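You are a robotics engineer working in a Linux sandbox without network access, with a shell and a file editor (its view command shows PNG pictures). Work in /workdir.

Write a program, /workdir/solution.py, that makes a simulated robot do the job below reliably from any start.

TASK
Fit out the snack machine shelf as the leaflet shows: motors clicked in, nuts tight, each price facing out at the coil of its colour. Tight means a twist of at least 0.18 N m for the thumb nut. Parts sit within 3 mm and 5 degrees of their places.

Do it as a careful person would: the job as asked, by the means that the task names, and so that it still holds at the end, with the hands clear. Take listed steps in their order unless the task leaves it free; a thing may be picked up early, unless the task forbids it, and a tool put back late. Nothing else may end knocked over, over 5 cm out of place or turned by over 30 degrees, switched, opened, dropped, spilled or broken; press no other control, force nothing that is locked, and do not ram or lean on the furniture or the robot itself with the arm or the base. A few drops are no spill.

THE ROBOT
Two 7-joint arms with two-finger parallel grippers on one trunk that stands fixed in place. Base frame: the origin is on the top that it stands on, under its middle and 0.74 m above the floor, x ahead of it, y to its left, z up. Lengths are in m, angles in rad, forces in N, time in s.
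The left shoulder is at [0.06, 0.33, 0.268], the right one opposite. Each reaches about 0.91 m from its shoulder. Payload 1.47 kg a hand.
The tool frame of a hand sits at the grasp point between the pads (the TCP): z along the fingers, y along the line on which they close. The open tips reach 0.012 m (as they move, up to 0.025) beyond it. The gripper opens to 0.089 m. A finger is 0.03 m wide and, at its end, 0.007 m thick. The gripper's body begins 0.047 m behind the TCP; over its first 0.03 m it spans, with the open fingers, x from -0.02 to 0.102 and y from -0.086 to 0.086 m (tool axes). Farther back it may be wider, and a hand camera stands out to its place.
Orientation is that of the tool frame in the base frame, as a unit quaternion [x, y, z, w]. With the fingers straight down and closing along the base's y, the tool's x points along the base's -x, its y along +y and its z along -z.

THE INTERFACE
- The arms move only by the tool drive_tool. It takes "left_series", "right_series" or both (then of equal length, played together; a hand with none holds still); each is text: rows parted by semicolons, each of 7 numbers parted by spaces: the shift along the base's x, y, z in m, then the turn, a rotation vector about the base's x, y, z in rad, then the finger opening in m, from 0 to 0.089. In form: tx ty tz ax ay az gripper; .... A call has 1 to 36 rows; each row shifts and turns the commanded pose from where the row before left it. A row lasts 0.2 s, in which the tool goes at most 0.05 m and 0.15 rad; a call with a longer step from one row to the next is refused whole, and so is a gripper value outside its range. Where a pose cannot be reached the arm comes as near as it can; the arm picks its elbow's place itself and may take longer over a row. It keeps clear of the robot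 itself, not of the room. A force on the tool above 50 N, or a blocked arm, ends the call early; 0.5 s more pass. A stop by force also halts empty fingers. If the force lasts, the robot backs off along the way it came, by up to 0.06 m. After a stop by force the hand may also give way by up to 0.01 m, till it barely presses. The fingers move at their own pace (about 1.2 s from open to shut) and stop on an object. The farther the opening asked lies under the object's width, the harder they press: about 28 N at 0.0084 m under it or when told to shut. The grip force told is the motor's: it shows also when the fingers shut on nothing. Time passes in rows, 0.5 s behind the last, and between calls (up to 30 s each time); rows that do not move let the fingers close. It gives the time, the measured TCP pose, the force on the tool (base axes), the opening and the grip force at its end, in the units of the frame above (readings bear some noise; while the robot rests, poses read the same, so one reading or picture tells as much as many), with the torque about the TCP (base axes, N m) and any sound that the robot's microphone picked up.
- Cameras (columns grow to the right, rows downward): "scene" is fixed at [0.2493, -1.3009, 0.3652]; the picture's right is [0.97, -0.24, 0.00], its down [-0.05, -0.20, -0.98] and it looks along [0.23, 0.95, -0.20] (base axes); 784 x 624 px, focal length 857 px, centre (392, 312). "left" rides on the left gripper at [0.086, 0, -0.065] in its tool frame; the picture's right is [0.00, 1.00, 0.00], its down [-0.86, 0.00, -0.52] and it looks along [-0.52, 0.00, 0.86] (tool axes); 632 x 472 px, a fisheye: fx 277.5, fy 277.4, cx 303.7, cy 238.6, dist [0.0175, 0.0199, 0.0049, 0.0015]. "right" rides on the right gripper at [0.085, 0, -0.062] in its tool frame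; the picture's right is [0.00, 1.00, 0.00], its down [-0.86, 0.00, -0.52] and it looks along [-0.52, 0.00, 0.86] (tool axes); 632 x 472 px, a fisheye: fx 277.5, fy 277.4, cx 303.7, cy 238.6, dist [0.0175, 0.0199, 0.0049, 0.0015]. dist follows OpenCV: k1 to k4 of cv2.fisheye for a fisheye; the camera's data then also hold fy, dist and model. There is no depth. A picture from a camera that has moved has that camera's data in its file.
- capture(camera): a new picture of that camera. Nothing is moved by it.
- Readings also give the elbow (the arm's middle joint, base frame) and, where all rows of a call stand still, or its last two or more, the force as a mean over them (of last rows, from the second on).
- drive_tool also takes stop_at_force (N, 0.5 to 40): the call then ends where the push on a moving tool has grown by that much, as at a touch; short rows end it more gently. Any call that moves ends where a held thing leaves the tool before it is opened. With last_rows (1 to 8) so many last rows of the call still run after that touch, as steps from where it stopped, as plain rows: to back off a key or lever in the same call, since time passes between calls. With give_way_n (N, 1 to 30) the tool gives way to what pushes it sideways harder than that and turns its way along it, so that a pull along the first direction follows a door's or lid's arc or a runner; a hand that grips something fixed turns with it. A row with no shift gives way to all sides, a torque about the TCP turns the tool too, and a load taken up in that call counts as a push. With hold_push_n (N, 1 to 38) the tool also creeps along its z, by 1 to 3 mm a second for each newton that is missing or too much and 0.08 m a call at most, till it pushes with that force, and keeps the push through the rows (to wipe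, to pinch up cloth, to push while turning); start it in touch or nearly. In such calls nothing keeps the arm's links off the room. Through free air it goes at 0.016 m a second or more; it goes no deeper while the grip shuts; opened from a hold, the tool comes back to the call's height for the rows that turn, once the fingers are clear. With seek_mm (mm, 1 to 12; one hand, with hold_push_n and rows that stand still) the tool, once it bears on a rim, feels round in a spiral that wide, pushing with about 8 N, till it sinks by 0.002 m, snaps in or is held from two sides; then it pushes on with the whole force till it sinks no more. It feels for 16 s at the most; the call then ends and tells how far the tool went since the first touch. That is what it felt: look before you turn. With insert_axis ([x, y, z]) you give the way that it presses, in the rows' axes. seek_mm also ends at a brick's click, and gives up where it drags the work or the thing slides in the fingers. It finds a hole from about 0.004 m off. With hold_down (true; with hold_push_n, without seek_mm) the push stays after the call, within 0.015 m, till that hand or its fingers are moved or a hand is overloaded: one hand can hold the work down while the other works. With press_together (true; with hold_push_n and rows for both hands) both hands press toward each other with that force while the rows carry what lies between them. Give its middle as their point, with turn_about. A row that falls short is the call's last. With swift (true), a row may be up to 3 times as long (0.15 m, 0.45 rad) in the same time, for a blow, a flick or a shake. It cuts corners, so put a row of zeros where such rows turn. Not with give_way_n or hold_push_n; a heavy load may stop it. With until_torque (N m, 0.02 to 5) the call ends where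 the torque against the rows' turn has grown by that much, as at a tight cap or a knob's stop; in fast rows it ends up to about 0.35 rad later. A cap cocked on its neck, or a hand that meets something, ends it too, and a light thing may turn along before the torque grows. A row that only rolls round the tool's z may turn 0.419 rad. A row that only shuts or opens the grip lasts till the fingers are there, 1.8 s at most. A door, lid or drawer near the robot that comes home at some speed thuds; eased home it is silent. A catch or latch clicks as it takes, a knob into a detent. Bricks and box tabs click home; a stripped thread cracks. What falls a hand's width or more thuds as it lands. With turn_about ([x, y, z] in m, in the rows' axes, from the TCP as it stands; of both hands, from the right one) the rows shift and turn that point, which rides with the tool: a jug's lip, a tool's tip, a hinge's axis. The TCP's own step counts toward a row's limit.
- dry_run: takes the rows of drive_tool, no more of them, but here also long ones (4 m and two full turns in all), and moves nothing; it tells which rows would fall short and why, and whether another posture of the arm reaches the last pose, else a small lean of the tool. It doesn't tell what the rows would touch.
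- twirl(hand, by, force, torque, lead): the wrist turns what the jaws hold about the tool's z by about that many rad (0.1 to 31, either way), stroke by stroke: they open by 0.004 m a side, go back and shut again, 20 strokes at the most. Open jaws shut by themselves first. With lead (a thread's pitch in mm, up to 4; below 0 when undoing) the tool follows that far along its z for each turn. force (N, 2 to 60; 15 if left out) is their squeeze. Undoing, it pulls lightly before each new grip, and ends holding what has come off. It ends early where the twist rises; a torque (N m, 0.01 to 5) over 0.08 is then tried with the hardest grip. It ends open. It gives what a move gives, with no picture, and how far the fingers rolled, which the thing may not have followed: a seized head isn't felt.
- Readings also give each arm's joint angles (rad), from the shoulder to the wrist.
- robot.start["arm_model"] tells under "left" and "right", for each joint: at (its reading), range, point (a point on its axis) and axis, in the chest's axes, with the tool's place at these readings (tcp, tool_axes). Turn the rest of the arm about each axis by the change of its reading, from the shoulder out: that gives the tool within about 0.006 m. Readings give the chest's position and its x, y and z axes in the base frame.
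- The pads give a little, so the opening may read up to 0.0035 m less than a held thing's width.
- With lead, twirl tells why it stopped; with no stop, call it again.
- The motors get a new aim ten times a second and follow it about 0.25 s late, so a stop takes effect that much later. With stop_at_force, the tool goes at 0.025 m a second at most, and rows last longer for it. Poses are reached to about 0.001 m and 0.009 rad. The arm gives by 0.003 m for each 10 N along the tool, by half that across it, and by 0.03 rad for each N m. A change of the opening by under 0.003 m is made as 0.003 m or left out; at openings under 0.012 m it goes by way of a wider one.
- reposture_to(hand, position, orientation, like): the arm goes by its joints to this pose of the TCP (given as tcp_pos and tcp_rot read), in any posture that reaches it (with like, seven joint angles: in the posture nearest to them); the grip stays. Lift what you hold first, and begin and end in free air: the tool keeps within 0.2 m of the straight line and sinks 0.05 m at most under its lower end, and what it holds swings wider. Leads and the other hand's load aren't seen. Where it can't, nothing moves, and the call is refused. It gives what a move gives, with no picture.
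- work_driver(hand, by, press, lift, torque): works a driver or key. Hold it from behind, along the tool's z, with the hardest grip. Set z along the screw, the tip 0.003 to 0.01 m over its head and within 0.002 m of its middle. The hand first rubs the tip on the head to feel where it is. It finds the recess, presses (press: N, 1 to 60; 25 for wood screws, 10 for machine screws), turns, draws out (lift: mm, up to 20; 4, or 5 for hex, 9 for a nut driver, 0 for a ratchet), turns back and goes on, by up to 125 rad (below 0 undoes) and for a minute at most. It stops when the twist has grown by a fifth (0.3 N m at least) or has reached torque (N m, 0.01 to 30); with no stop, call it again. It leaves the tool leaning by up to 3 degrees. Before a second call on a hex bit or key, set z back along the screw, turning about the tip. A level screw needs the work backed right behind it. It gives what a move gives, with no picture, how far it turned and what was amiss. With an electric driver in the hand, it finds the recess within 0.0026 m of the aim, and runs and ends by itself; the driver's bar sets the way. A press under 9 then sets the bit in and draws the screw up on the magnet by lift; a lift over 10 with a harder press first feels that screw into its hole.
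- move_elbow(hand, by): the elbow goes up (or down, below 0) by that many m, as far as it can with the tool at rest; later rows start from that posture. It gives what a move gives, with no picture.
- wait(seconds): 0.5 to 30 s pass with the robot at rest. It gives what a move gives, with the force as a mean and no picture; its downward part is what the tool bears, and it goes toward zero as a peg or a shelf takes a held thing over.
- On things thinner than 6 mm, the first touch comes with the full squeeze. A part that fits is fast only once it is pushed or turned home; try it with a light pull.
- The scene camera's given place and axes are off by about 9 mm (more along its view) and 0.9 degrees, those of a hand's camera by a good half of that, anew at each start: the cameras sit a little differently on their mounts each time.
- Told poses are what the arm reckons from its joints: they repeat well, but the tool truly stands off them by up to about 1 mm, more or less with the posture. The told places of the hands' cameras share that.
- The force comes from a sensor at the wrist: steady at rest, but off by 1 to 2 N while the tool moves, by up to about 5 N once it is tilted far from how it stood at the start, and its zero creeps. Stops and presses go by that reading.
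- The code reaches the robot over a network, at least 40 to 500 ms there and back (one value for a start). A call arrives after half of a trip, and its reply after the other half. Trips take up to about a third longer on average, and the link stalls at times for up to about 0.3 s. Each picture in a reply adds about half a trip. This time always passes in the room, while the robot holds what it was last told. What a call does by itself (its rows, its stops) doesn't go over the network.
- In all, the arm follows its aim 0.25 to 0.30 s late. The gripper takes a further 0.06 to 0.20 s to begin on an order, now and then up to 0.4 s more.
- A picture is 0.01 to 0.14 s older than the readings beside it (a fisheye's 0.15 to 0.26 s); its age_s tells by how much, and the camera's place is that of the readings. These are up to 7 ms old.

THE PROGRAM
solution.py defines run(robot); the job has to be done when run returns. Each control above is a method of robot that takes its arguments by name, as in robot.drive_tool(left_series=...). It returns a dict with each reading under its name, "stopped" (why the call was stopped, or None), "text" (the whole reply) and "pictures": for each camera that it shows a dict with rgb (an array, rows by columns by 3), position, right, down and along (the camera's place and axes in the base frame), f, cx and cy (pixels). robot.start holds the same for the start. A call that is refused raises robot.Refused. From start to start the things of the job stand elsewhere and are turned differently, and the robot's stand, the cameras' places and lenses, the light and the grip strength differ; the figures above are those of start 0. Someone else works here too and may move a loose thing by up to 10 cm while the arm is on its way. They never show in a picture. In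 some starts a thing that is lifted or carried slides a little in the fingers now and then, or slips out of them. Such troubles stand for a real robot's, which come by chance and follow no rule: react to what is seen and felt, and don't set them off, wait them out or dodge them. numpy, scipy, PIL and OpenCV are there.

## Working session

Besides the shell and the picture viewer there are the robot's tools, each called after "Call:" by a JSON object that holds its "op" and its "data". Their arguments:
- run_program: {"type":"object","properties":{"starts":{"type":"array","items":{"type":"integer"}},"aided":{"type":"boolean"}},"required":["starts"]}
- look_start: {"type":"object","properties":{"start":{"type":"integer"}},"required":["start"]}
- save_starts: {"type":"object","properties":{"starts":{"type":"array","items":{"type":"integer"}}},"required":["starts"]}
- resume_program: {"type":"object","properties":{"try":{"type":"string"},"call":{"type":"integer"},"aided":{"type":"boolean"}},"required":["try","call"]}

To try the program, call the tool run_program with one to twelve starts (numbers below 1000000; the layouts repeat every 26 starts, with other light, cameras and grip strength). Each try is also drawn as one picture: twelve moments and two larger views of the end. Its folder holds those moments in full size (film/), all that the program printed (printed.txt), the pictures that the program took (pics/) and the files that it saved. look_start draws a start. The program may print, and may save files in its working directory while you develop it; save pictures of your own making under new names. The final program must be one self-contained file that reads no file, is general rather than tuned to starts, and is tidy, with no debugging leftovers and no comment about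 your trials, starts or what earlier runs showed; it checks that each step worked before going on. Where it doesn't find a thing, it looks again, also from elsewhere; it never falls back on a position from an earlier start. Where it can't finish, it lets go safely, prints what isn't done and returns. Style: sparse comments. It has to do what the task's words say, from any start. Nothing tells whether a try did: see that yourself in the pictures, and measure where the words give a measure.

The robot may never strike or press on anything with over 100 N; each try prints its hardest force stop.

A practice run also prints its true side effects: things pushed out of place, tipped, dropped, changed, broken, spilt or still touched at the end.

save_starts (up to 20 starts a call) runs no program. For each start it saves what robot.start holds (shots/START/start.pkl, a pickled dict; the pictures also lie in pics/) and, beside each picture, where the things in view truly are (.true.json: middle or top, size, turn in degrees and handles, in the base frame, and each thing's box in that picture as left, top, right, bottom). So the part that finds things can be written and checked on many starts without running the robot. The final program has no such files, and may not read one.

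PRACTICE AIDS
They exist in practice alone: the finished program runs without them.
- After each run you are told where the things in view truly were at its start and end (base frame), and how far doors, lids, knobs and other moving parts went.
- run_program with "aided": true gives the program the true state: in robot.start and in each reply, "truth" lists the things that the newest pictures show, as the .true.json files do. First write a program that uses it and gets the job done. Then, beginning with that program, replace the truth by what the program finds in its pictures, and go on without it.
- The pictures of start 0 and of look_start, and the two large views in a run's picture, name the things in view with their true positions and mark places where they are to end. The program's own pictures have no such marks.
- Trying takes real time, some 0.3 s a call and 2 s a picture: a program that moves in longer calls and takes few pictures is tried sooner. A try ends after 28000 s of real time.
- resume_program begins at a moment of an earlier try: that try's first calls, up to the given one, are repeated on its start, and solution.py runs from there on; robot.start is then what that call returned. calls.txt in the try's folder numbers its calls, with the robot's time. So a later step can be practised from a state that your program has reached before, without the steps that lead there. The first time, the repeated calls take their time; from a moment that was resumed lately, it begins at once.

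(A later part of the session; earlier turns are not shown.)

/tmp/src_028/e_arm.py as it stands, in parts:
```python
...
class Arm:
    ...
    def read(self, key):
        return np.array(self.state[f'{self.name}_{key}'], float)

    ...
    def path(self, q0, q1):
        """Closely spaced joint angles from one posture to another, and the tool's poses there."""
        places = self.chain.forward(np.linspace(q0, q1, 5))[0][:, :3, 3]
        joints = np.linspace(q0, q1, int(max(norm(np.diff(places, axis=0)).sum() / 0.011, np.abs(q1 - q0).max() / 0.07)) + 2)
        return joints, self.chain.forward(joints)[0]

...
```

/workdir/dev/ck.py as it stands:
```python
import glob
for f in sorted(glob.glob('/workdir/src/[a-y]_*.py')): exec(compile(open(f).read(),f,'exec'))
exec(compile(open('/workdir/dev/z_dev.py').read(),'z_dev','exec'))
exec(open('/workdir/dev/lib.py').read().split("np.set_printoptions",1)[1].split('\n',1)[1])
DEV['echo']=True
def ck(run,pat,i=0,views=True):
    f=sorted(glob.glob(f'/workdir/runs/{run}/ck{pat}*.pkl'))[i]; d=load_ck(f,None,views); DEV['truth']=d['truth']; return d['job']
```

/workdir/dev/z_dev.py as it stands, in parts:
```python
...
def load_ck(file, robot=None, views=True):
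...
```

```bash
cd /workdir; cat src/h_cell.py
```

```text
# ---------------------------------------------------------------- keeping track of the table

SURVEY = (('right', 0.36, -0.56, -38, 0.2, 0.089), ('left', 0.42, -0.02, -45, 0.5, 0.089),
          ('left', 0.16, -0.05, -75, 0.1, 0.089), ('left', 0.39, 0.12, -30, 0.1, 0.03), ('left', 0.3, 0.19, -40, -0.15, 0.089),
          ('right', 0.55, -0.52, -15, 0.5, 0.06), ('right', 0.53, -0.24, 10, 0.5, 0.03), ('right', 0.37, -0.12, 35, 0.2, 0.089))
SURVEY_HEIGHT, OVER_LEAFLET, OVER_PARTS = 0.32, 0.27, 0.075
TOUCH_UP = np.array([0.002, 0.002, 1e-5, 1e-4, 1e-4, 0.03])
STEADY = np.array([0.0003, 0.0005, 0.0003, 0.002, 0.002, 0.002])
SLIDING = np.array([0.004, 0.0006, 0.004, 0.005, 0.12, 0.005])
ASKEW = np.array([0.003, 0.003, 0.002, 0.03, 0.03, 0.03])


def plausible(thing):
    return (thing is not None and thing.edge_share > 0.42 and thing.extent > 40
            and (thing.kind.colour == GREY or thing.colour_share > 0.05))


def certain(thing):
    return plausible(thing) and thing.edge_share > 0.5 and thing.lead > max(30, 0.04 * thing.merit)


def clearly_better(new, old):
    return new if new.merit > old.merit + 0.02 * abs(old.merit) + 5 else old


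def misfit(kind, pose, seated):
    """How far a part is shifted and turned from its seat."""
    points = [(0, 0, 0), kind.shape.middle]
    angle = min(norm(untwist(inv(seated @ twin) @ pose)[3:]) for twin in kind.twins)
    return norm(carry(pose, points) - carry(seated, points)).max(), tilt(pose, seated) if kind is NUT else angle


def tilt(A, B):
    return np.arccos(np.clip(A[2, :3] @ B[2, :3], -1, 1))


def walls_round(sides):
    """The walls stand close behind the table and a little way off its ends."""
    facing = sides[:, :2] @ min(sides[sides[:, 0] > 0.5], key=lambda side: side[2])[:2]
    return (sides + np.where(facing > 0.7, 0.025, 0.12)[:, None] * Z)[facing > -0.7]


class Table:
    """The arms, what they have seen, and where things are taken to be."""

    def __init__(self, robot):
        self.robot, self.state = robot, dict(robot.start)
        self.arms = {name: Arm(robot, self.state, name) for name in ('left', 'right')}
        self.things = [Thing(MAST, np.eye(4))] + [arm.column for arm in self.arms.values()]
        self.parts, self.stands, self.views, self.shelf, self.stocked = [], [], [], None, False
        self.sides = self.walls = np.zeros((0, 3))
        self.floor = OVER_LEAFLET

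    def other(self, arm):
        return next(a for a in self.arms.values() if a is not arm)

    def known(self, but=None):
        return [t for t in self.things if not t.lost and t is not but]

    def around(self, arm, but=None, idle_arm=True, hold=None):
        """The other arm counts as it stands, or in a planned hold, or not at all."""
        other = self.other(arm)
        clouds = [t.cloud for t in self.known(but) if t.arm is not arm and t is not arm.column]
        q = hold.q if hold else other.joints if idle_arm else None
        if q is not None:
            clouds += [other.cloud(q), (hold or other).hand.cloud]
        floor = max(self.floor, OVER_PARTS * any(t.lost for t in self.parts))
        return Surroundings(np.vstack(clouds), arm.column.cloud, floor, self.walls, other.posts(q))

    def go(self, arm, goal, jaw=None):
        q, cost = arm.postures([goal])
        if cost[0] == np.inf:
            raise Snag('out of reach')
        arm.travel(self.around(arm), goal, q[0], jaw)

    def make_way(self, arm, postures):
        """Folds the other arm away from where this one is about to go."""
        other, stops = self.other(arm), np.array([arm.joints, *postures])
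        joints = np.vstack([np.linspace(a, b, 7) for a, b in zip(stops, stops[1:])])
        sweep = np.vstack([arm.cloud(q) for q in joints])
        tree, wrists = cKDTree(np.vstack([sweep, sweep + 0.08 * Z])), cKDTree(arm.links(joints)[:, -3:].reshape(-1, 3))

        def crowding(q):
            berth = wrists.query(other.posts(q)[11:])[0].min()
            return np.exp(-tree.query(other.cloud(q))[0] / 0.025).sum() + np.exp((BERTH[1] - berth) / 0.02)

        now = crowding(other.joints)
        if now < 0.3 or other.load:
            return
        around, parks = self.around(other), []
        for T, q, strain in self.parks(other):
            cost = crowding(q) + 0.05 * (strain + np.abs(q - other.joints).sum())
            if cost < now - 0.1 and around.hand_gap(T, 0.089) > 0.02:
                parks.append((cost, T, q))
        for _, T, q in sorted(parks, key=lambda park: park[0])[:25]:
            if other.way(around, T, q):
                return other.travel(around, T, q)

    def edge_away(self, arm):
        """Moves a hand aside that is too hemmed in to open and rise."""
        around = self.around(arm)
        around.floor = 0.0
        steps = [rise * Z for rise in RISES[:5]] + [
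            far * way for far in (0.015, 0.03, 0.05) for way in BALL if way[2] >= 0 or arm.aim[2, 3] > 0.2]
        step = next((step for step in steps if around.hand_gap(moved(arm.aim, step), 0.089) > 0.002 + 0.25 * norm(step[:2])), Z)
        if step[:2].any():
            arm.feel([moved(arm.aim, step)], 8)

    def parks(self, arm):
        """Poses high up near the arm's own shoulder but not between the arms, with their joint angles and strain."""
        poses = [hanging((*(arm.chain.shoulder[:2] + radius * ring(1, 1, phase=angle / 2 / np.pi)[0]), height), angle + side)
                 for radius, height in ((0.26, 0.33), (0.2, 0.42), (0.32, 0.44), (0.42, 0.36))
                 for angle in np.radians(range(-30, 165, 15)) * np.sign(arm.chain.shoulder[1]) for side in (-1.3, 0, 1.3)]
        room = Surroundings(np.zeros((1, 3)), np.zeros((1, 3)), 0.0, self.walls, None)
        return [(T, q, strain) for T, q, strain in zip(poses, *arm.postures(poses))
                if strain < np.inf and room.links_gap(arm.links(q))[0] > 0.008]

    def snap(self, arm):
        arm.call('wait', seconds=0.5)
        picture = self.robot.capture(camera=arm.name)['pictures'][arm.name]
        arm.camera = arm.camera or Camera(picture)
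        view = View(arm.camera, picture, arm, self.other(arm).hand)
        floor = ground(view)
        develop(view, (view.scenery(self.known())[0] == 9) & within(self.sides, floor) & (norm(floor - (0.35, -0.2)) < 0.6))
        self.views = self.views[-17:] + [view]
        return view

    def look(self, point, distance=0.2, facing=np.zeros(3), arm=None, jaw=0.089, square=0.0):
        """Takes a picture of a point from a new side: if it can, from the one that facing points to or from behind."""
        seen = [unit(point - v.pose[:3, 3]) * min(1, 1.4 * distance / norm(point - v.pose[:3, 3]))
                for v in self.views if arm in (None, v.arm)]
        busy = [a for a in self.arms.values() if a.load]
        screens = [(t.kind.shape, inv(t.pose)) for t in self.known() + [a.hand for a in busy] if t.arm is None]
        poses, merits = [], []
        for yaw, lean in itertools.product(np.arange(16) * np.pi / 8, (0.3, -0.05, -0.35, -0.65)[:3 + (norm(facing[:2]) > 0.8)]):
            T = hanging((0, 0, 0), yaw, lean)
            eye = T @ MOUNT @ turn(X, 0.15)
            ray = eye[:3, 2]
            if abs(ray @ facing) < square:
                continue
            poses.append(moved(T, point - ray * distance - eye[:3, 3]))
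            hidden = any(shape.hides(carry(back, point - ray * distance), carry(back, [point - 0.06 * ray]))[0] for shape, back in screens)
            merits.append(max(-8 * ray @ facing, 6 * ray @ facing) - 10 * hidden
                          - sum(5 * (d @ d) * np.exp(-norm(unit(d) - ray) ** 2 / 0.3) for d in seen))
        options, arounds = [], {}
        for a in [arm] if arm else [a for a in self.arms.values() if not a.load]:
            arounds[a] = self.around(a, idle_arm=bool(busy))
            joints, costs = a.postures(poses, arounds[a])
            costs += 0.15 * np.abs(joints - a.joints).max(1) + 2 * norm(a.aim[:3, 3] - point) - merits
            usable = (costs < np.inf) & (arounds[a].berth(a.links(joints)) > BERTH[1])
            options += [(costs[i], a, poses[i], joints[i]) for i in np.flatnonzero(usable)]
        options = [option for option in options if arounds[option[1]].hand_gap(option[2], 0.089) > (0.025 if busy else 0.015)]
        for _, a, T, q in sorted(options, key=lambda option: option[0])[:8]:
            if a.way(arounds[a], T, q, jaw):
                self.make_way(a, [q])
                if a.way(self.around(a), T, q, jaw):
                    a.travel(self.around(a), T, q, jaw)
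                    return self.snap(a)
        if distance > 0.45:
            raise Snag('no place to look from')
        return self.look(point, distance + 0.05, facing, arm, jaw, square)

    def blind_spot(self, near):
        """The place on the table that has been seen worst, favouring those near a point."""
        grid = np.dstack(np.meshgrid(*(np.arange(a, b, 0.03) for a, b in zip(*WORK_AREA)), 0.03))
        reach = np.min([norm(grid[..., :2] - arm.chain.shoulder[:2]) for arm in self.arms.values()], axis=0)
        need = within(self.sides, grid, 0.03) * (reach < 0.85) / (1 if near is None else 1 + (norm(grid - near) / 0.07) ** 3)
        for view in self.views:
            P = carry(inv(view.pose), grid)
            cells = view.camera.cells(view.camera.project(P))
            shown = 0.3 * ~view.camera.rim[cells] + 0.7 * (norm(P) < view.scenery(self.known())[0][cells])
            need = need * np.exp(-2 * shown * np.minimum(0.3 / norm(P), 1) ** 3)
        return grid.reshape(-1, 3)[cv2.GaussianBlur(need, (0, 0), 1.5).argmax()]

    def search(self, thing, near, ghosts):
        kind = thing.kind
        search = Search(self.views, self.known() + ghosts, self.sides, wary=self.stocked and kind is DIVIDER)
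        perched = [shift(0, 0, PERCH[kind] * MM)] if kind in PERCH else []
        if not self.stocked:
            return search.lying(kind, perched + kind.rests[len(perched):])
        found = search.lying(kind, perched + kind.rests, near, self.shelf)
        if thing.haunts:
            haunting = search.best(kind, thing.haunts * 10, 2 * TOUCH_UP, LYING)
            found = haunting if not found or haunting.merit > found.merit - 0.1 * abs(found.merit) else found
        tumbled = search.tumbled(kind, near, found)
        return tumbled if tumbled and (not found or tumbled.merit > found.merit + 0.15 * abs(found.merit) + 15) else found

    def locate(self, thing, near=None, looks=11):
        """Finds a lost thing, looking again from other sides until it is sure of it. Ghosts are what misled it."""
        kind, doubted, ghosts = thing.kind, [], []
        for attempt in range(looks + 1):
            found = self.search(thing, near if attempt < 7 else None, ghosts) if self.views else None
            if found and not plausible(found) and sum(norm(place - found.middle) < 0.025 for place in doubted) > 1:
                ghosts.append(found)
                found = self.search(thing, near, ghosts)
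            if certain(found) and self.views[1:] or plausible(found) and attempt >= 3 or kind is LEAFLET and found and found.merit > 2000:
                thing.pose, thing.lost, thing.tilted = found.pose, False, found.tilted
                return
            if attempt == looks:
                raise Snag(f'cannot find the {kind.name}')
            doubted += [found.middle] if found else []
            if plausible(found) or found and found.edge_share > 0.3 and attempt % 2:
                self.look(found.middle, 0.15 + 0.5 * kind.shape.radius, found.pose[:3, np.ptp(kind.bounds, axis=1).argmin()])
            else:
                self.look(self.blind_spot(near), 0.22)

    def follow_stands(self):
        """Touches up the poses of the rack and the holder, which a falling part may have pushed."""
        for stand in self.stands:
            views = [view for view in self.views[-4:] if norm(stand.middle - view.pose[:3, 3]) < 0.33]
            if views:
                search = Search(views, self.known(stand), self.sides)
                starts = [t.pose @ turn(Z, half) @ shift(*-place) for t in self.parts if t.kind in PERCH and t.seat is None
                          and tilt(t.pose, stand.pose) < 0.1 and (t.kind is DIVIDER) == (stand.kind is RACK)
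                          for place in SLOTS[stand.kind] for half in (0, np.pi)]
                starts = [planar(*T[:2, 3], heading(T)) for T in [stand.pose] * 20 + starts]
                found = search.near(stand.kind, starts, np.array([0.008, 0.008, 0, 0, 0, 0.08]), LYING)
                if found.edge_share > 0.35:
                    stand.pose = clearly_better(found, search.judge(stand.kind, stand.pose, TOUCH_UP / 3)).pose

    def lose(self, thing, *views):
        thing.lost, thing.seat, thing.checked, self.views = True, None, False, list(views)

    def refit(self, thing, view):
        """Touches up the pose of a thing at rest from one view; tells whether it is still about there."""
        spread = TOUCH_UP + thing.tilted * np.array([0, 0, 0.001, 0.02, 0.02, 0])
        search = Search([view], self.known(thing), self.sides)
        found = search.near(thing.kind, [thing.pose], spread, spread / 5)
        if thing.kind in (COVER, *TAGS.values()):
            found = search.slide(found, found.pose[:3, 0], (-7.5, 7.5), spread / 5)
        if plausible(found):
            thing.pose = found.pose
        return plausible(found)

    def audit(self, view, but=None):
        """Marks the loose parts as lost that are not where this view should show them."""
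        for thing in self.parts:
            if thing is not but and thing.seat is None and thing.arm is None and not thing.lost \
                    and norm(thing.middle - view.pose[:3, 3]) < 0.3:
                found = Search([view], self.known(thing), self.sides).judge(thing.kind, thing.pose, TOUCH_UP / 3)
                if found.extent > 150 and found.edge_share < 0.25:
                    self.lose(thing, view)

    def gauge_load(self, view, side=None):
        """Measures how the held part sits in the fingers. Its own hand's camera sees a thin part edge on."""
        arm, thing = view.arm, view.arm.load
        kind, down = thing.kind, -arm.pose[2, :3]
        search = Search([view, side] if side else [view], self.known(thing), self.sides, arm)
        kept = search.judge(kind, thing.pose, STEADY)
        if side or kind not in (DIVIDER, NUT):
            kept = clearly_better(search.slide(kept, down, (-1.5, 12), STEADY), kept)
        if side or kind not in (*THIN, NUT):
            spread = SLIDING + (kind in COILS.values()) * np.array([0, 0, 0, 0.04, 0, 0.03])
            starts = [kept.pose] * 3 + [moved(thing.pose, sag * down) for sag in np.linspace(0, 0.009, 10)]
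            found = search.near(kind, starts, spread, np.maximum(spread / 6, STEADY))
            kept = clearly_better(search.slide(found, X, (-4.5, 4.5), np.maximum(spread / 6, STEADY)), kept)
        thing.pose = kept.pose

    def side_view(self, arm):
        """What the other arm sees of this one's load, if it can get there."""
        thing, self.views = arm.load, []
        try:
            view = self.look(carry(thing.placed, thing.kind.shape.middle), 0.18 + 0.3 * thing.kind.shape.radius,
                             arm.pose[:3, 1], square=0.42)
        except Snag as snag:
            print(f'No side view: {snag}')
            view = None
        else:
            self.line_up(view)
        self.make_way(arm, [arm.joints])
        return view

    def line_up(self, view):
        fit([sight(self.shelf, view, self.known())], {}, (4, 3, 2, 1.5), [view])

    def gauge_shelf(self, view):
        """Touches up the pose of the shelf, and with it those of the parts in it."""
        for slack in (0, 0.005, 0.03):
            if slack:
                others = [t for t in self.known(self.shelf) if t.seat is None]
                self.shelf.pose = Search([view], others, self.sides).near(
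                    SHELF, [self.shelf.pose] * 60, np.array([slack, slack, 0, 0, 0, 5 * slack]), TOUCH_UP).pose
                self.seat_parts()
            sighting = sight(self.shelf, view, self.known())
            fit([sighting], {self.shelf: TOUCH_UP / 3}, (4, 3, 2, 1.5), [view])
            self.seat_parts()
            borne, length = sighting.support()
            if borne > 0.33 * length:
                return
        self.lose(self.shelf, view)
        raise Snag('the shelf has moved')

    def follow_shelf(self):
        seated = [t for t in self.parts if t.seat is not None]
        for attempt in range(4):
            self.look(self.shelf.pose[:3, 3], 0.28)
            found = Search(self.views, [t for t in self.known() if t not in seated], self.sides).near(
                SHELF, [self.shelf.pose] * 200, np.array([0.05, 0.05, 0, 0, 0, 0.2]), LYING)
            if attempt and found.edge_share > 0.3:
                self.shelf.pose, self.shelf.lost = found.pose, False
                return self.gauge_shelf(self.views[-1])
        raise Snag('cannot find the shelf')

    def seat_parts(self):
        for thing in self.parts:
            if thing.seat is not None:
                thing.pose = self.shelf.pose @ thing.seat

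    def inspect(self, thing):
        """Measures where a fitted part is, from the present views."""
        kind, search = thing.kind, Search(self.views, self.known(thing), self.sides)
        if kind not in THIN:
            return search.near(kind, [thing.pose] * 5, ASKEW, ASKEW / 4)
        found = search.best(kind, [thing.pose] * 5, ASKEW, ASKEW / 4)
        return search.slide(found, found.pose[:3, int(kind is DIVIDER)], (-6, 6), ASKEW / 4)

    def verify(self, thing, view=None):
        """Checks from up to three sides that a fitted part sits in its seat; if not, it counts as loose again."""
        kind, self.views = thing.kind, [view] if view and thing.kind not in THIN else []
        facing = {DIVIDER: X, **dict.fromkeys(TAGS.values(), -Y)}.get(kind, np.zeros(3))
        for count in (1, 2, 3):
            if len(self.views) < count:
                self.look(thing.middle, 0.16 + 0.4 * kind.shape.radius, thing.pose[:3, :3] @ facing)
            (self.gauge_shelf if count == 1 else self.line_up)(self.views[-1])
            found = self.inspect(thing)
            off, angle = misfit(kind, found.pose, thing.pose)
            if plausible(found) and off < 0.0022 + 0.0003 * min(thing.refits, 2) and (angle < 0.06 or kind is NUT):
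                thing.checked = True
                return
        thing.refits += 1
        if plausible(found):
            thing.seat, thing.pose, thing.tilted = None, found.pose, True
        else:
            self.lose(thing, *self.views)
        raise Snag('it is not in its seat')

    def add(self, kind, pose=None):
        thing = Thing(kind, np.eye(4) if pose is None else pose)
        if pose is None:
            self.locate(thing)
        self.things.append(thing)
        return thing

    def calibrate(self, reaches, views=()):
        """Fits the shelf and the cameras' mounts together; tells how much of the shelf's edges then shows."""
        sightings = [sight(self.shelf, view, self.known()) for view in self.views]
        fit(sightings + [finger_sighting(view) for view in self.views], {self.shelf: LYING}, reaches, views,
            [arm.camera for arm in self.arms.values()])
        borne, length = np.sum([s.support() for s in sightings], axis=0)
        return borne / (length + 1)

    def survey(self):
        for arm in self.arms.values():
            arm.glide(moved(arm.aim, (0, 0, max(SURVEY_HEIGHT - arm.aim[2, 3], 0))))
        for name, x, y, yaw, lean, jaw in SURVEY:
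            self.go(self.arms[name], hanging((x, y, SURVEY_HEIGHT), np.radians(yaw), lean), jaw)
            self.snap(self.arms[name])

    def find_shelf(self):
        for attempt in range(4):
            for arm in self.arms.values():
                centre_on_fingers(arm.camera, [view for view in self.views if view.arm is arm])
            self.sides = table_sides(self.views, np.array([arm.chain.shoulder[:2] for arm in self.arms.values()]))
            self.walls = walls_round(self.sides)
            self.shelf = Search(self.views, self.known(), self.sides).lying(SHELF, SHELF.rests)
            if self.shelf and self.calibrate((6, 5, 4, 3, 2)) > 0.42:
                break
            self.look(self.shelf.middle if self.shelf and attempt % 2 == 0 else self.blind_spot(None), 0.4)
        else:
            raise Snag('cannot find the shelf')
        self.things.append(self.shelf)
        self.add(LEAFLET)
        self.floor = OVER_PARTS
        for name, jaw in itertools.product(('right', 'left'), (0.089, 0.045, 0.014)):
            self.look(self.shelf.pose[:3, 3], 0.23, Z, self.arms[name], jaw)
        self.calibrate((4, 3, 2, 1.5, 1.5), self.views)
        for arm in self.arms.values():
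            arm.camera.doubt = 0.0015

    def take_stock(self):
        self.parts = [self.add(kind) for kind in (*COILS.values(), MOTOR, MOTOR, MOTOR, *TAGS.values(), COVER, NUT, NUT)]
        tags = [t for t in self.parts if t.kind in TAGS.values()]
        holder = self.add(HOLDER, planar(*np.median([t.middle[:2] for t in tags], axis=0), heading(tags[0].pose)))
        rack = self.add(FULL_RACK)
        rack.kind, self.stands = RACK, [rack, holder]
        self.parts += [self.add(DIVIDER, rack.pose @ shift(*place)) for place in SLOTS[RACK]]
        for view in self.views:
            view.layers.clear()
        self.stocked, self.floor = True, 0.0
```

```bash
cd /workdir; cat > dev/t33.py <<'E'
exec(open('/workdir/dev/ck.py').read())
import os
for f in sorted(glob.glob('/workdir/runs/026_start75/ck0[2-9]*.pkl'))[::1]:
    d=load_ck(f,None,False)
    ms=[t for t in d['truth'] if 'motor' in t['name']]
    print(os.path.basename(f), [(np.round(np.array(t['centre'])*1000).astype(int).tolist(), t.get('foot')) for t in ms])
E
OMP_NUM_THREADS=1 python dev/t33.py 2>&1 | awk '{k=$0; sub(/^[^ ]* /,"",k); if (k!=p) print; p=k}' | head -40; awk '$1>=259 && $1<=400' runs/026_start75/log.txt | grep -v "snap \(left\|right\)" | cut -c1-220
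```

```text
ck0208_snap.pkl [([452, -267, 29], None), ([452, -268, 41], None), ([406, 16, 87], None), ([406, 16, 53], None), ([595, -225, 31], None), ([594, -225, 121], None), ([666, -387, 101], None), ([617, -381, 68], None), ([598, -208, 142], None), ([659, -349, 11], None), ([406, -333, 20], None), ([406, 16, 35], None), ([598, -208, 52], None)]
ck0214_try03.pkl [([452, -267, 29], None), ([452, -268, 41], None), ([406, 16, 87], None), ([406, 16, 53], None), ([595, -225, 31], None), ([594, -225, 121], None), ([666, -387, 101], None), ([617, -381, 68], None), ([598, -208, 142], None), ([598, -209, 44], None), ([659, -349, 11], None), ([406, -333, 20], None), ([406, 16, 35], None), ([598, -210, 29], None)]
ck0226_snap.pkl [([452, -267, 29], None), ([452, -268, 41], None), ([406, 16, 87], None), ([406, 16, 53], None), ([595, -225, 31], None), ([594, -225, 121], None), ([666, -387, 101], None), ([617, -381, 68], None), ([598, -208, 142], None), ([598, -210, 41], None), ([659, -349, 11], None), ([406, -333, 20], None), ([406, 16, 35], None), ([460, -33, 87], None)]
ck0236_try04.pkl [([452, -267, 29], None), ([452, -268, 41], None), ([406, 16, 87], None), ([406, 16, 53], None), ([595, -225, 31], None), ([594, -225, 121], None), ([666, -387, 101], None), ([617, -381, 68], None), ([598, -208, 142], None), ([598, -210, 41], None), ([460, -33, 87], None), ([460, -32, 53], None), ([659, -349, 11], None), ([406, -333, 20], None), ([406, 16, 35], None), ([459, -32, 35], None)]
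ck0253_snap.pkl [([452, -267, 29], None), ([452, -268, 41], None), ([406, 16, 87], None), ([406, 16, 53], None), ([595, -225, 31], None), ([594, -225, 121], None), ([666, -387, 101], None), ([617, -381, 68], None), ([598, -208, 142], None), ([598, -210, 41], None), ([460, -33, 87], None), ([460, -32, 53], None), ([405, -333, 32], None), ([405, -333, 102], None), ([421, -428, 75], None), ([421, -532, 65], None), ([659, -349, 11], None), ([421, -532, 53], None), ([406, 16, 35], None), ([459, -32, 35], None)]
ck0259_try04.pkl [([452, -267, 29], None), ([452, -268, 41], None), ([406, 16, 87], None), ([406, 16, 53], None), ([595, -225, 31], None), ([594, -225, 121], None), ([666, -387, 101], None), ([617, -381, 68], None), ([598, -208, 142], None), ([598, -210, 41], None), ([460, -33, 87], None), ([460, -32, 53], None), ([405, -333, 32], None), ([405, -333, 102], None), ([421, -428, 75], None), ([421, -532, 65], None), ([421, -533, 44], None), ([659, -349, 11], None), ([423, -536, 29], None), ([406, 16, 35], None), ([459, -32, 35], None)]
ck0272_snap.pkl [([452, -267, 29], None), ([452, -268, 41], None), ([406, 16, 87], None), ([406, 16, 53], None), ([595, -225, 31], None), ([594, -225, 121], None), ([666, -387, 101], None), ([617, -381, 68], None), ([598, -208, 142], None), ([598, -210, 41], None), ([460, -33, 87], None), ([460, -32, 53], None), ([405, -333, 32], None), ([405, -333, 102], None), ([421, -428, 75], None), ([421, -532, 65], None), ([423, -536, 40], None), ([659, -349, 11], None), ([513, -81, 86], None), ([406, 16, 35], None), ([459, -32, 35], None)]
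ck0280_try05.pkl [([452, -267, 29], None), ([452, -268, 41], None), ([406, 16, 87], None), ([406, 16, 53], None), ([595, -225, 31], None), ([594, -225, 121], None), ([666, -387, 101], None), ([617, -381, 68], None), ([598, -208, 142], None), ([598, -210, 41], None), ([460, -33, 87], None), ([460, -32, 53], None), ([405, -333, 32], None), ([405, -333, 102], None), ([421, -428, 75], None), ([421, -532, 65], None), ([423, -536, 40], None), ([513, -81, 86], None), ([513, -81, 52], None), ([659, -349, 11], None), ([513, -81, 35], None), ([406, 16, 35], None), ([459, -32, 35], None)]
ck0371_snap.pkl [([452, -267, 29], None), ([452, -268, 41], None), ([406, 16, 87], None), ([406, 16, 53], None), ([595, -225, 31], None), ([594, -225, 121], None), ([666, -387, 101], None), ([617, -381, 68], None), ([598, -208, 142], None), ([598, -210, 41], None), ([460, -33, 87], None), ([460, -32, 53], None), ([405, -333, 32], None), ([405, -333, 102], None), ([421, -428, 75], None), ([421, -532, 65], None), ([423, -536, 40], None), ([513, -81, 86], None), ([513, -81, 52], None), ([659, -349, 11], None), ([513, -81, 36], None), ([406, 16, 35], None), ([459, -32, 35], None)]
ck0414_snap.pkl [([452, -267, 29], None), ([452, -268, 41], None), ([406, 16, 87], None), ([406, 16, 53], None), ([595, -225, 31], None), ([594, -225, 121], None), ([666, -387, 101], None), ([617, -381, 68], None), ([598, -208, 142], None), ([598, -210, 41], None), ([460, -33, 87], None), ([460, -32, 53], None), ([405, -333, 32], None), ([405, -333, 102], None), ([421, -428, 75], None), ([421, -532, 65], None), ([423, -536, 40], None), ([513, -81, 86], None), ([513, -81, 52], None), ([660, -349, 11], None), ([659, -349, 23], None), ([462, -30, 106], None), ([513, -81, 36], None), ([406, 16, 35], None), ([459, -32, 35], None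)]
ck0422_snap.pkl [([452, -267, 29], None), ([452, -268, 41], None), ([406, 16, 87], None), ([406, 16, 53], None), ([595, -225, 31], None), ([594, -225, 121], None), ([666, -387, 101], None), ([617, -381, 68], None), ([598, -208, 142], None), ([598, -210, 41], None), ([460, -33, 87], None), ([460, -32, 53], None), ([405, -333, 32], None), ([405, -333, 102], None), ([421, -428, 75], None), ([421, -532, 65], None), ([423, -536, 40], None), ([513, -81, 86], None), ([513, -81, 52], None), ([660, -349, 11], None), ([659, -349, 23], None), ([462, -30, 94], None), ([462, -29, 75], None), ([513, -81, 36], None), ([406, 16, 35], None), ([459, -32, 35], None)]
ck0453_snap.pkl [([452, -267, 29], None), ([452, -268, 41], None), ([406, 16, 87], None), ([406, 16, 53], None), ([595, -225, 31], None), ([594, -225, 121], None), ([666, -387, 101], None), ([617, -381, 68], None), ([598, -208, 142], None), ([598, -210, 41], None), ([460, -33, 87], None), ([460, -32, 53], None), ([405, -333, 32], None), ([405, -333, 102], None), ([421, -428, 75], None), ([421, -532, 65], None), ([423, -536, 40], None), ([513, -81, 86], None), ([513, -81, 52], None), ([660, -349, 11], None), ([659, -349, 23], None), ([462, -30, 94], None), ([463, -30, 75], None), ([513, -81, 36], None), ([406, 16, 35], None), ([459, -32, 35], None)]
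ck0483_snap.pkl [([452, -267, 29], None), ([452, -268, 41], None), ([406, 16, 87], None), ([406, 16, 53], None), ([595, -225, 31], None), ([594, -225, 121], None), ([666, -387, 101], None), ([617, -381, 68], None), ([598, -208, 142], None), ([598, -210, 41], None), ([460, -33, 87], None), ([460, -32, 53], None), ([405, -333, 32], None), ([405, -333, 102], None), ([421, -428, 75], None), ([421, -532, 65], None), ([423, -536, 40], None), ([513, -81, 86], None), ([513, -81, 52], None), ([660, -349, 11], None), ([659, -349, 23], None), ([462, -30, 94], None), ([463, -30, 74], None), ([513, -80, 36], None), ([406, 16, 35], None), ([459, -32, 35], None)]
259 t494 c112   . drive r 1r  [454.2, -594.7, 122.0] F [0.3, -0.2, 0.1] op 64.4   
259 t494 c112 ATTEMPT 4 motor
259 t494 c112 PLAN motor final pick right g0 c1.4 gape44 back85 put right g0 c4.4 gape44 back85 lift52 
260 t494 c112   . repos r 1r  [444.8, -573.0, 140.4] F [0.7, -0.2, 0.2] op 64.4   
261 t496 c112   . repos r 1r  [424.8, -538.0, 155.3] F [0.5, 0.5, 0.3] op 64.4   
262 t498 c112   . drive r 2r  [424.9, -538.0, 155.2] F [0.5, 0.7, 0.2] op 50.4   
264 t501 c112 refit True motor [-0.0, -0.0, 1.8] [ 2.4 -3.8  0. ] ERR [0.0, 1.0, -0.0] yaw1 tilt 0/0
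265 t501 c113   . drive r 1r  [424.8, -537.9, 155.2] F [0.6, 0.4, 0.2] op 44.4   
266 t502 c113   . drive r 16r {'stop_at_force': 5} [427.3, -540.8, 93.2] F [0.6, 0.3, 0.3] op 44.4   
267 t506 c113   . drive r 13r {'stop_at_force': 5} [427.2, -542.5, 70.6] F [0.4, 0.3, 0.1] op 44.4   
268 t509 c113   . drive r 1r  [426.9, -542.3, 70.6] F [0.4, 0.3, 0.3] op 24.0   
269 t510 c113   . drive r 3r {'stop_at_force': 14} [426.9, -542.4, 82.3] F [0.5, 0.3, -1.0] op 24.0   
270 t512 c113   . drive r 21r  [517.1, -74.4, 127.7] F [0.4, -0.5, -0.9] op 24.0   
272 t518 c113 gauge_load  [-0.1  0.1 -0.1] [0.0, 0.0, 0.0] ERR [-1.0, 1.0, -0.0] yaw0 tilt 0/0
272 t518 c113 gauge_shelf 0.69 [-0.0, 0.1, -0.0] r[0.0, 0.0, -0.0] view [-0.  -0.  -0.1]
273 t518 c113   . drive r 1r  [517.2, -74.4, 127.7] F [0.3, -0.4, -1.0] op 24.0   
274 t519 c113   . drive r 9r {'stop_at_force': 5} [517.8, -75.0, 94.2] F [0.6, 0.2, -0.8] op 24.0   
275 t521 c113   . drive r 12r {'stop_at_force': 5} [518.1, -74.4, 77.9] F [0.6, 0.1, 0.2] op 24.0  stopped in row 11 (right hand): the force on the tool changed by as much as was asked; the commanded pose now  
275 t524 c113 lower short 1.8 off [-0.   0.5  1.8]
276 t524 c113   . drive r 6r {'stop_at_force': 20} [517.9, -74.4, 76.4] F [-2.8, -2.0, 0.1] op 24.0 snap stopped in row 6 (right hand): the force on the tool changed by as much as was asked; the commanded pose now l 
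277 t526 c113   . drive r 1r  [517.7, -74.7, 76.4] F [0.7, 0.1, -2.4] op 24.0   
278 t527 c113   . drive r 1r  [517.8, -74.3, 76.8] F [0.5, 0.2, -0.1] op 44.4   
279 t528 c113   . drive r 8r  [519.2, -74.3, 162.2] F [0.2, 0.0, -0.1] op 44.4   
280 t530 c113   . drive r 1r  [519.4, -74.2, 162.4] F [0.3, -0.1, -0.1] op 50.4   
280 t532 c113 ATTEMPT 5 red coil
280 t532 c114 PLAN red coil final pick left g46 c0.7 gape18 back85 put left g46 c1.7 gape18 back85 lift76 
281 t532 c115   . repos r 1r  [466.2, -439.0, 360.1] F [0.7, -0.2, 0.0] op 50.4   
282 t535 c115   . drive r 2r  [466.0, -438.5, 359.7] F [0.7, 0.2, 0.0] op 50.4   
283 t536 c115   . repos l 1r  [343.5, 148.6, 296.8] F [0.2, -0.3, 0.5] op 50.0   
284 t538 c115   . repos l 1r  [185.7, 63.5, 154.6] F [0.1, 0.0, 0.0] op 50.0   
285 t540 c115   . drive l 2r  [185.4, 63.1, 154.9] F [-0.1, -0.1, 0.3] op 50.0   
287 t542 c115 refit True red coil [-0.0, 0.0, -0.1] [-0.1 -0.5 -0. ] ERR [1.0, 1.0, -1.0] yaw-1 tilt 0/0
288 t542 c115   . drive l 1r  [185.4, 63.1, 154.9] F [-0.2, 0.0, 0.2] op 18.0   
289 t543 c115   . drive l 16r {'stop_at_force': 5} [185.1, 62.7, 94.7] F [0.1, 0.2, 0.2] op 18.0   
290 t547 c115   . drive l 13r {'stop_at_force': 5} [185.3, 63.1, 70.3] F [0.0, -0.3, 0.2] op 18.0   
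291 t550 c115   . drive l 1r  [185.4, 63.0, 70.3] F [-0.1, -0.6, 0.2] op 4.0   
292 t552 c115   . drive l 3r {'stop_at_force': 14} [185.9, 62.7, 83.1] F [0.0, 0.0, -0.5] op 4.0   
293 t553 c115   . drive l 17r  [340.1, -56.4, 152.5] F [-0.2, -0.3, -0.5] op 4.0   
295 t558 c116 gauge_load  [-0.1  0.1  0.2] [-0.4, -0.6, 1.2] ERR [1.0, 1.0, -0.0] yaw-0 tilt 1/1
295 t558 c116 gauge_shelf 0.72 [0.3, -0.1, -0.0] r[-0.0, 0.0, -0.0] view [-0.  -0.  -0.1]
296 t558 c116   . drive l 1r  [339.4, -57.4, 153.5] F [0.2, 0.2, -0.8] op 4.0   
297 t560 c116   . drive l 11r {'stop_at_force': 4} [339.8, -56.8, 110.9] F [0.2, -0.1, -0.8] op 4.0   
298 t562 c116   . drive l 20r {'stop_at_force': 4} [339.7, -57.1, 76.4] F [0.1, -0.1, 0.7] op 4.0  stopped in row 20 (left hand): the force on the tool changed by as much as was asked; the commanded pose now l 
298 t567 c116 lower short -0.2 off [ 0.3  0.  -0.2]
299 t567 c116   . drive l 1r  [339.7, -57.1, 76.4] F [0.1, -0.2, 0.4] op 18.0   
300 t568 c116   . drive l 7r  [337.7, -56.4, 161.2] F [0.0, -0.1, 0.3] op 18.0   
301 t570 c116   . drive l 1r  [338.0, -56.7, 161.2] F [0.1, 0.1, 0.2] op 50.0   
303 t573 c116 gauge_shelf 0.77 [0.1, -0.2, -0.0] r[-0.0, 0.0, -0.0] view [-0. -0. -0.]
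303 t573 c116 inspect red coil m415 l-1 e0.71 c0.84 x624  ERR [-0.0, 0.0, -1.0] yaw-0 tilt 0/0 off [ 0.3  0.3 -0.2] [0.1, 0.0, -0.1]
303 t573 c116 ATTEMPT 6 yellow coil
303 t573 c117 PLAN yellow coil final pick left g38 c1.6 gape18 back85 put left g38 c3.4 gape18 back85 lift76 
304 t573 c117   . repos l 1r  [270.0, 45.4, 168.0] F [0.2, -0.2, 0.2] op 50.0   
305 t575 c117   . repos l 1r  [197.9, 145.1, 150.7] F [0.3, -0.2, 0.1] op 50.0   
306 t576 c117   . drive l 2r  [198.0, 145.1, 150.6] F [0.2, -0.2, 0.2] op 50.0   
308 t578 c117 refit True yellow coil [-0.0, 0.0, 0.1] [-0.1 -0.4  0. ] ERR [0.0, 1.0, -1.0] yaw0 tilt 0/0
309 t578 c117   . drive l 1r  [198.0, 145.1, 150.6] F [0.1, -0.2, 0.2] op 18.0   
310 t580 c117   . drive l 16r {'stop_at_force': 5} [187.1, 157.1, 92.5] F [0.1, -0.4, 0.5] op 18.0   
311 t584 c117   . drive l 13r {'stop_at_force': 5} [184.3, 162.0, 69.0] F [0.4, -0.1, 0.5] op 18.0   
312 t587 c117   . drive l 1r  [184.3, 162.0, 68.9] F [0.3, 0.0, 0.3] op 4.0   
313 t589 c117   . drive l 3r {'stop_at_force': 14} [184.1, 161.6, 81.0] F [0.3, -0.2, -0.7] op 4.0   
314 t590 c117   . drive l 17r  [410.2, -103.2, 150.9] F [-0.1, -0.3, -0.8] op 4.0   
316 t595 c117 gauge_load  [-0.1 -0.  -0.1] [-0.1, 0.6, 1.0] ERR [0.0, 0.0, -1.0] yaw-0 tilt 1/0
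316 t595 c117 gauge_shelf 0.71 [0.1, 0.0, 0.0] r[0.0, 0.0, 0.0] view [0.  0.  0.1]
317 t595 c117   . drive l 1r  [411.5, -103.4, 150.2] F [0.2, -0.3, -0.7] op 4.0   
318 t596 c117   . drive l 11r {'stop_at_force': 4} [411.1, -103.5, 108.4] F [0.2, -0.2, -0.9] op 4.0   
319 t599 c117   . drive l 19r {'stop_at_force': 4} [411.6, -103.0, 74.7] F [-0.2, 0.2, 2.2] op 4.0   
319 t604 c117 lower short -0.0 off [ 0.1  0.5 -0. ]
320 t604 c117   . drive l 1r  [411.6, -103.1, 73.1] F [0.4, 0.0, 0.7] op 18.0   
321 t605 c117   . drive l 7r  [428.6, -117.7, 154.7] F [-0.1, -0.1, 0.3] op 18.0   
322 t607 c117   . drive l 1r  [428.6, -117.6, 154.8] F [0.2, -0.2, 0.2] op 50.0   
324 t609 c117 gauge_shelf 0.66 [-0.2, 0.2, -0.0] r[0.0, 0.0, 0.0] view [ 0.  0. -0.]
324 t609 c118 inspect yellow coil m280 l-1 e0.66 c0.81 x496  ERR [0.0, 1.0, -1.0] yaw0 tilt 0/0 off [-0.1  0.4  0. ] [0.0, 0.0, 0.2]
324 t609 c118 ATTEMPT 7 green coil
324 t609 c118 PLAN green coil final pick right g76 c2.4 gape12 back85 put right g76 c5.6 gape12 back85 lift76 
325 t609 c119   . drive l 2r  [428.2, -118.2, 204.8] F [0.2, -0.3, -0.1] op 50.0   
326 t612 c119   . repos l 1r  [484.0, 128.6, 364.3] F [0.1, 0.0, 0.0] op 50.0   
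327 t614 c119   . repos l 1r  [379.3, 331.2, 440.2] F [0.4, 0.3, 0.4] op 50.0   
328 t616 c119   . drive l 2r  [379.7, 329.6, 440.1] F [0.2, 0.4, 0.5] op 50.0   
329 t616 c119   . repos r 1r  [455.0, -166.6, 256.0] F [-0.1, 0.3, 0.2] op 50.4   
330 t619 c119   . repos r 1r  [261.7, 20.5, 156.7] F [0.3, 0.7, 0.3] op 50.4   
331 t622 c119   . drive r 2r  [262.2, 20.3, 156.9] F [0.4, 0.6, 0.1] op 50.4   
333 t624 c120 refit True green coil [0.0, -0.0, 0.1] [-0.3 -0.1 -0. ] ERR [-0.0, 0.0, -1.0] yaw-0 tilt 0/0
334 t624 c120   . drive r 1r  [263.2, 20.2, 156.7] F [0.2, 0.5, 0.2] op 12.4   
335 t625 c120   . drive r 16r {'stop_at_force': 5} [261.6, 20.0, 95.6] F [0.2, 0.0, 0.3] op 12.4   
336 t629 c120   . drive r 12r {'stop_at_force': 5} [262.1, 20.3, 71.3] F [0.3, 0.1, -0.1] op 12.4   
337 t632 c120   . drive r 1r  [262.7, 19.9, 71.5] F [-0.2, 0.2, -0.1] op 4.0   
338 t634 c120   . drive r 3r {'stop_at_force': 14} [262.5, 21.0, 83.9] F [0.4, 0.2, -1.3] op 4.0   
339 t635 c120   . drive r 15r  [448.7, -151.3, 153.6] F [0.5, 0.5, -1.2] op 4.0   
341 t640 c120 gauge_load  [-0.6 -0.3  0. ] [0.8, -12.9, 0.7] ERR [-0.0, 2.0, -1.0] yaw0 tilt 13/1
341 t640 c120 gauge_shelf 0.65 [-0.5, -0.0, -0.0] r[-0.0, 0.0, -0.0] view [0. 0. 0.]
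342 t640 c120   . drive r 2r  [441.2, -145.3, 152.9] F [0.5, 0.0, -0.9] op 4.0   
343 t641 c120   . drive r 11r {'stop_at_force': 4} [441.3, -145.5, 110.9] F [-0.2, 0.2, -1.6] op 4.0   
344 t644 c120   . drive r 20r {'stop_at_force': 4} [440.9, -145.8, 87.8] F [-0.1, -0.4, 0.0] op 4.0  stopped in row 15 (right hand): the force on the tool changed by as much as was asked; the commanded pose now  
344 t648 c120 lower short 10.9 off [-0.1 -0.4 10.9]
345 t648 c120   . drive r 7r  [440.9, -145.3, 153.0] F [0.6, 0.4, -1.3] op 4.0   
347 t651 c121 gauge_load  [ 0.2 -0.1  0.2] [-0.1, 0.7, 0.2] ERR [0.0, 1.0, -0.0] yaw0 tilt 1/13
347 t651 c121 gauge_shelf 0.59 [0.2, -0.1, 0.0] r[-0.0, -0.0, 0.0] view [-0. -0.  0.]
348 t651 c121   . drive r 1r  [441.9, -146.2, 153.0] F [0.4, 0.4, -2.1] op 4.0   
349 t652 c121   . drive r 11r {'stop_at_force': 4} [442.1, -146.5, 111.6] F [0.2, 0.2, -1.5] op 4.0   
350 t655 c121   . drive r 20r {'stop_at_force': 4} [441.2, -146.5, 88.3] F [-0.4, -1.4, -0.1] op 4.0  stopped in row 15 (right hand): the force on the tool changed by as much as was asked; the commanded pose now  
350 t658 c121 lower short 11.2 off [-0.  -0.6 11.2]
351 t658 c121   . drive r 7r  [440.8, -145.9, 153.9] F [0.4, 0.2, -1.6] op 4.0   
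352 t660 c122   . repos l 1r  [445.5, 178.2, 368.8] F [0.2, 0.0, 0.7] op 50.0   
353 t663 c122   . repos l 1r  [456.7, 23.0, 285.7] F [0.0, 0.0, 0.6] op 50.0   
354 t664 c122   . repos l 1r  [524.3, -74.4, 241.8] F [0.1, 0.1, 0.4] op 50.0   
355 t666 c122   . drive l 2r  [524.7, -74.3, 241.8] F [-0.1, 0.3, 0.2] op 88.8   
358 t668 c123   . repos l 1r  [474.6, 85.2, 372.5] F [0.3, -0.1, 0.6] op 88.8   
359 t671 c123   . repos l 1r  [369.0, 246.8, 439.5] F [0.2, -0.3, 0.4] op 88.8   
360 t673 c123   . drive l 2r  [369.2, 246.4, 439.5] F [0.2, 0.0, 0.5] op 88.8   
362 t676 c124 gauge_load SIDE [-0.4  0.6 -0.4] [-1.0, 1.7, -0.2] ERR [-0.0, 1.0, -1.0] yaw-0 tilt 2/12
362 t676 c124 gauge_shelf 0.65 [0.0, -0.3, -0.0] r[-0.0, 0.0, -0.0] view [-0. -0.  0.]
363 t676 c124   . drive r 1r  [443.2, -147.1, 153.2] F [0.9, 0.4, -1.4] op 4.0   
364 t677 c124   . drive r 11r {'stop_at_force': 4} [442.5, -146.7, 111.7] F [0.4, 0.5, -1.2] op 4.0   
365 t680 c124   . drive r 20r {'stop_at_force': 4} [442.5, -147.4, 86.7] F [-0.2, -0.3, 0.1] op 4.0  stopped in row 16 (right hand): the force on the tool changed by as much as was asked; the commanded pose now  
365 t684 c124 lower short 9.6 off [-0.2 -0.1  9.6]
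366 t684 c124   . drive r 5r {'hold_push_n': 10, 'seek_mm': 2} [439.7, -149.3, 77.5] F [-0.4, 0.0, 1.1] op 4.0 pop stopped in row 5 (right hand): it sank and bears again, or is held from two sides; the commanded pose is 
367 t690 c124   . drive r 1r  [439.6, -149.3, 77.4] F [0.1, 0.6, -0.1] op 12.0   
368 t691 c124   . drive r 8r  [426.3, -140.7, 160.8] F [0.3, 0.4, -0.1] op 12.0   
369 t693 c124   . drive r 1r  [426.3, -140.8, 160.8] F [0.3, 0.2, 0.0] op 50.0   
371 t696 c124 gauge_shelf 0.64 [-0.1, -0.1, 0.0] r[-0.0, 0.0, 0.1] view [-0.  -0.   0.1]
371 t696 c124 inspect green coil m461 l-1 e0.59 c0.77 x1040  ERR [-0.0, 1.0, -1.0] yaw-0 tilt 1/0 off [ 4.  -3.3  0.1] [-0.6, -1.2, 1.9]
372 t696 c125   . repos r 1r  [422.8, -137.8, 154.7] F [0.0, 0.1, 0.3] op 50.0   
373 t699 c125   . repos r 1r  [420.5, -134.3, 149.3] F [0.0, 0.4, 0.0] op 50.0   
374 t701 c125   . drive r 2r  [420.6, -134.3, 149.3] F [-0.1, 0.1, 0.1] op 88.8   
376 t704 c125 inspect green coil m838 l-1 e0.61 c0.80 x1763  ERR [-0.0, 1.0, -1.0] yaw-0 tilt 0/0 off [ 3.9 -3.3 -0.2] [-0.1, 0.4, 1.8]
377 t704 c126   . repos r 1r  [411.0, -154.8, 140.0] F [0.0, 0.1, 0.4] op 88.8   
378 t708 c126   . repos r 1r  [430.8, -186.5, 148.9] F [0.0, -0.1, -0.2] op 88.8   
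379 t710 c126   . drive r 2r  [430.7, -186.5, 148.8] F [0.0, 0.1, -0.1] op 88.8   
381 t712 c126 inspect green coil m1219 l-1 e0.52 c0.70 x3397  ERR [-0.0, 1.0, -1.0] yaw-0 tilt 0/0 off [ 4.  -3.4 -0. ] [-0.3, -0.3, 1.6]
381 t712 c126 SNAG in verify it is not in its seat
381 t712 c126 ATTEMPT 7 green coil
381 t712 c127 PLAN green coil final pick right g76 c2.4 gape12 back85 put right g76 c4.7 gape12 back85 lift76 
382 t712 c127   . repos r 1r  [448.9, -154.8, 162.8] F [0.2, 0.1, 0.1] op 88.8   
383 t716 c127   . drive r 2r  [448.9, -154.8, 162.7] F [0.2, 0.0, 0.0] op 50.0   
385 t718 c127 refit True green coil [0.1, -0.0, 0.0] [ 0.3  0.1 -0. ] ERR [0.0, 1.0, -1.0] yaw-0 tilt 0/0
386 t718 c127   . drive r 1r  [448.9, -154.8, 162.6] F [0.3, -0.2, 0.0] op 12.0   
387 t719 c127   . drive r 16r {'stop_at_force': 5} [449.0, -155.6, 102.0] F [0.5, -0.4, 0.0] op 12.0   
388 t723 c127   . drive r 13r {'stop_at_force': 5} [449.2, -155.7, 78.0] F [0.0, 0.1, 0.0] op 12.0   
389 t726 c127   . drive r 1r  [449.0, -155.6, 77.8] F [-0.4, 0.3, 0.1] op 4.0   
390 t728 c127   . drive r 3r {'stop_at_force': 14} [448.9, -155.1, 90.6] F [0.5, 0.2, -1.5] op 4.0   
391 t729 c127   . drive r 7r  [448.4, -151.3, 154.6] F [0.7, 0.4, -1.5] op 4.0   
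393 t732 c127 gauge_load  [-0.9  0.7  0.1] [-1.6, -5.3, 0.9] ERR [-1.0, 0.0, -0.0] yaw0 tilt 5/2
393 t732 c127 gauge_shelf 0.66 [-0.3, 0.2, -0.0] r[-0.0, 0.0, -0.1] view [ 0.  0. -0.]
394 t732 c127   . drive r 1r  [444.6, -148.5, 154.7] F [0.6, 0.0, -1.2] op 4.0   
395 t733 c127   . drive r 11r {'stop_at_force': 4} [444.2, -149.6, 111.8] F [0.3, -0.2, -1.4] op 4.0   
396 t736 c127   . drive r 19r {'stop_at_force': 4} [445.4, -148.9, 78.4] F [0.1, 0.0, 0.5] op 4.0  stopped in row 19 (right hand): the force on the tool changed by as much as was asked; the commanded pose now  
396 t741 c127 lower short 0.3 off [0.2 0.7 0.3]
397 t741 c128   . drive r 1r  [445.4, -148.9, 78.3] F [0.2, 0.0, 0.4] op 12.0   
398 t742 c128   . drive r 7r  [438.0, -147.1, 162.5] F [0.5, -0.1, -0.4] op 12.0   
399 t744 c128   . drive r 1r  [437.9, -147.1, 162.8] F [0.3, -0.3, -0.2] op 50.0   
```

```bash
cd /workdir; grep -l " pop" runs/*/log.txt; grep -h " pop" runs/*/log.txt | cut -c1-200; grep -c "pop" runs/028*/calls.txt; head -5 runs/028_start109/calls.txt | cut -c1-300; cat runs/*/log.txt | grep -o "op [0-9.]* [a-z][a-z ,]*" | grep -v stopped | sed 's/op [0-9.]* //' | sort | uniq -c | sort -rn | head -20
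```

```text
runs/026_start75/log.txt
366 t684 c124   . drive r 5r {'hold_push_n': 10, 'seek_mm': 2} [439.7, -149.3, 77.5] F [-0.4, 0.0, 1.1] op 4.0 pop stopped in row 5 (right hand): it sank and bears again, or is held from two sides; th
runs/028_start104/calls.txt:0
runs/028_start105/calls.txt:0
runs/028_start106/calls.txt:0
runs/028_start107/calls.txt:0
runs/028_start108/calls.txt:0
runs/028_start109/calls.txt:0
runs/028_start110/calls.txt:0
runs/028_start111/calls.txt:0
runs/028_start112/calls.txt:0
runs/028_start128/calls.txt:0
1 0.9 s drive_tool
2 1.9 s drive_tool
3 4.6 s reposture_to
4 7.1 s reposture_to
5 8.3 s drive_tool
      3 snap  
```

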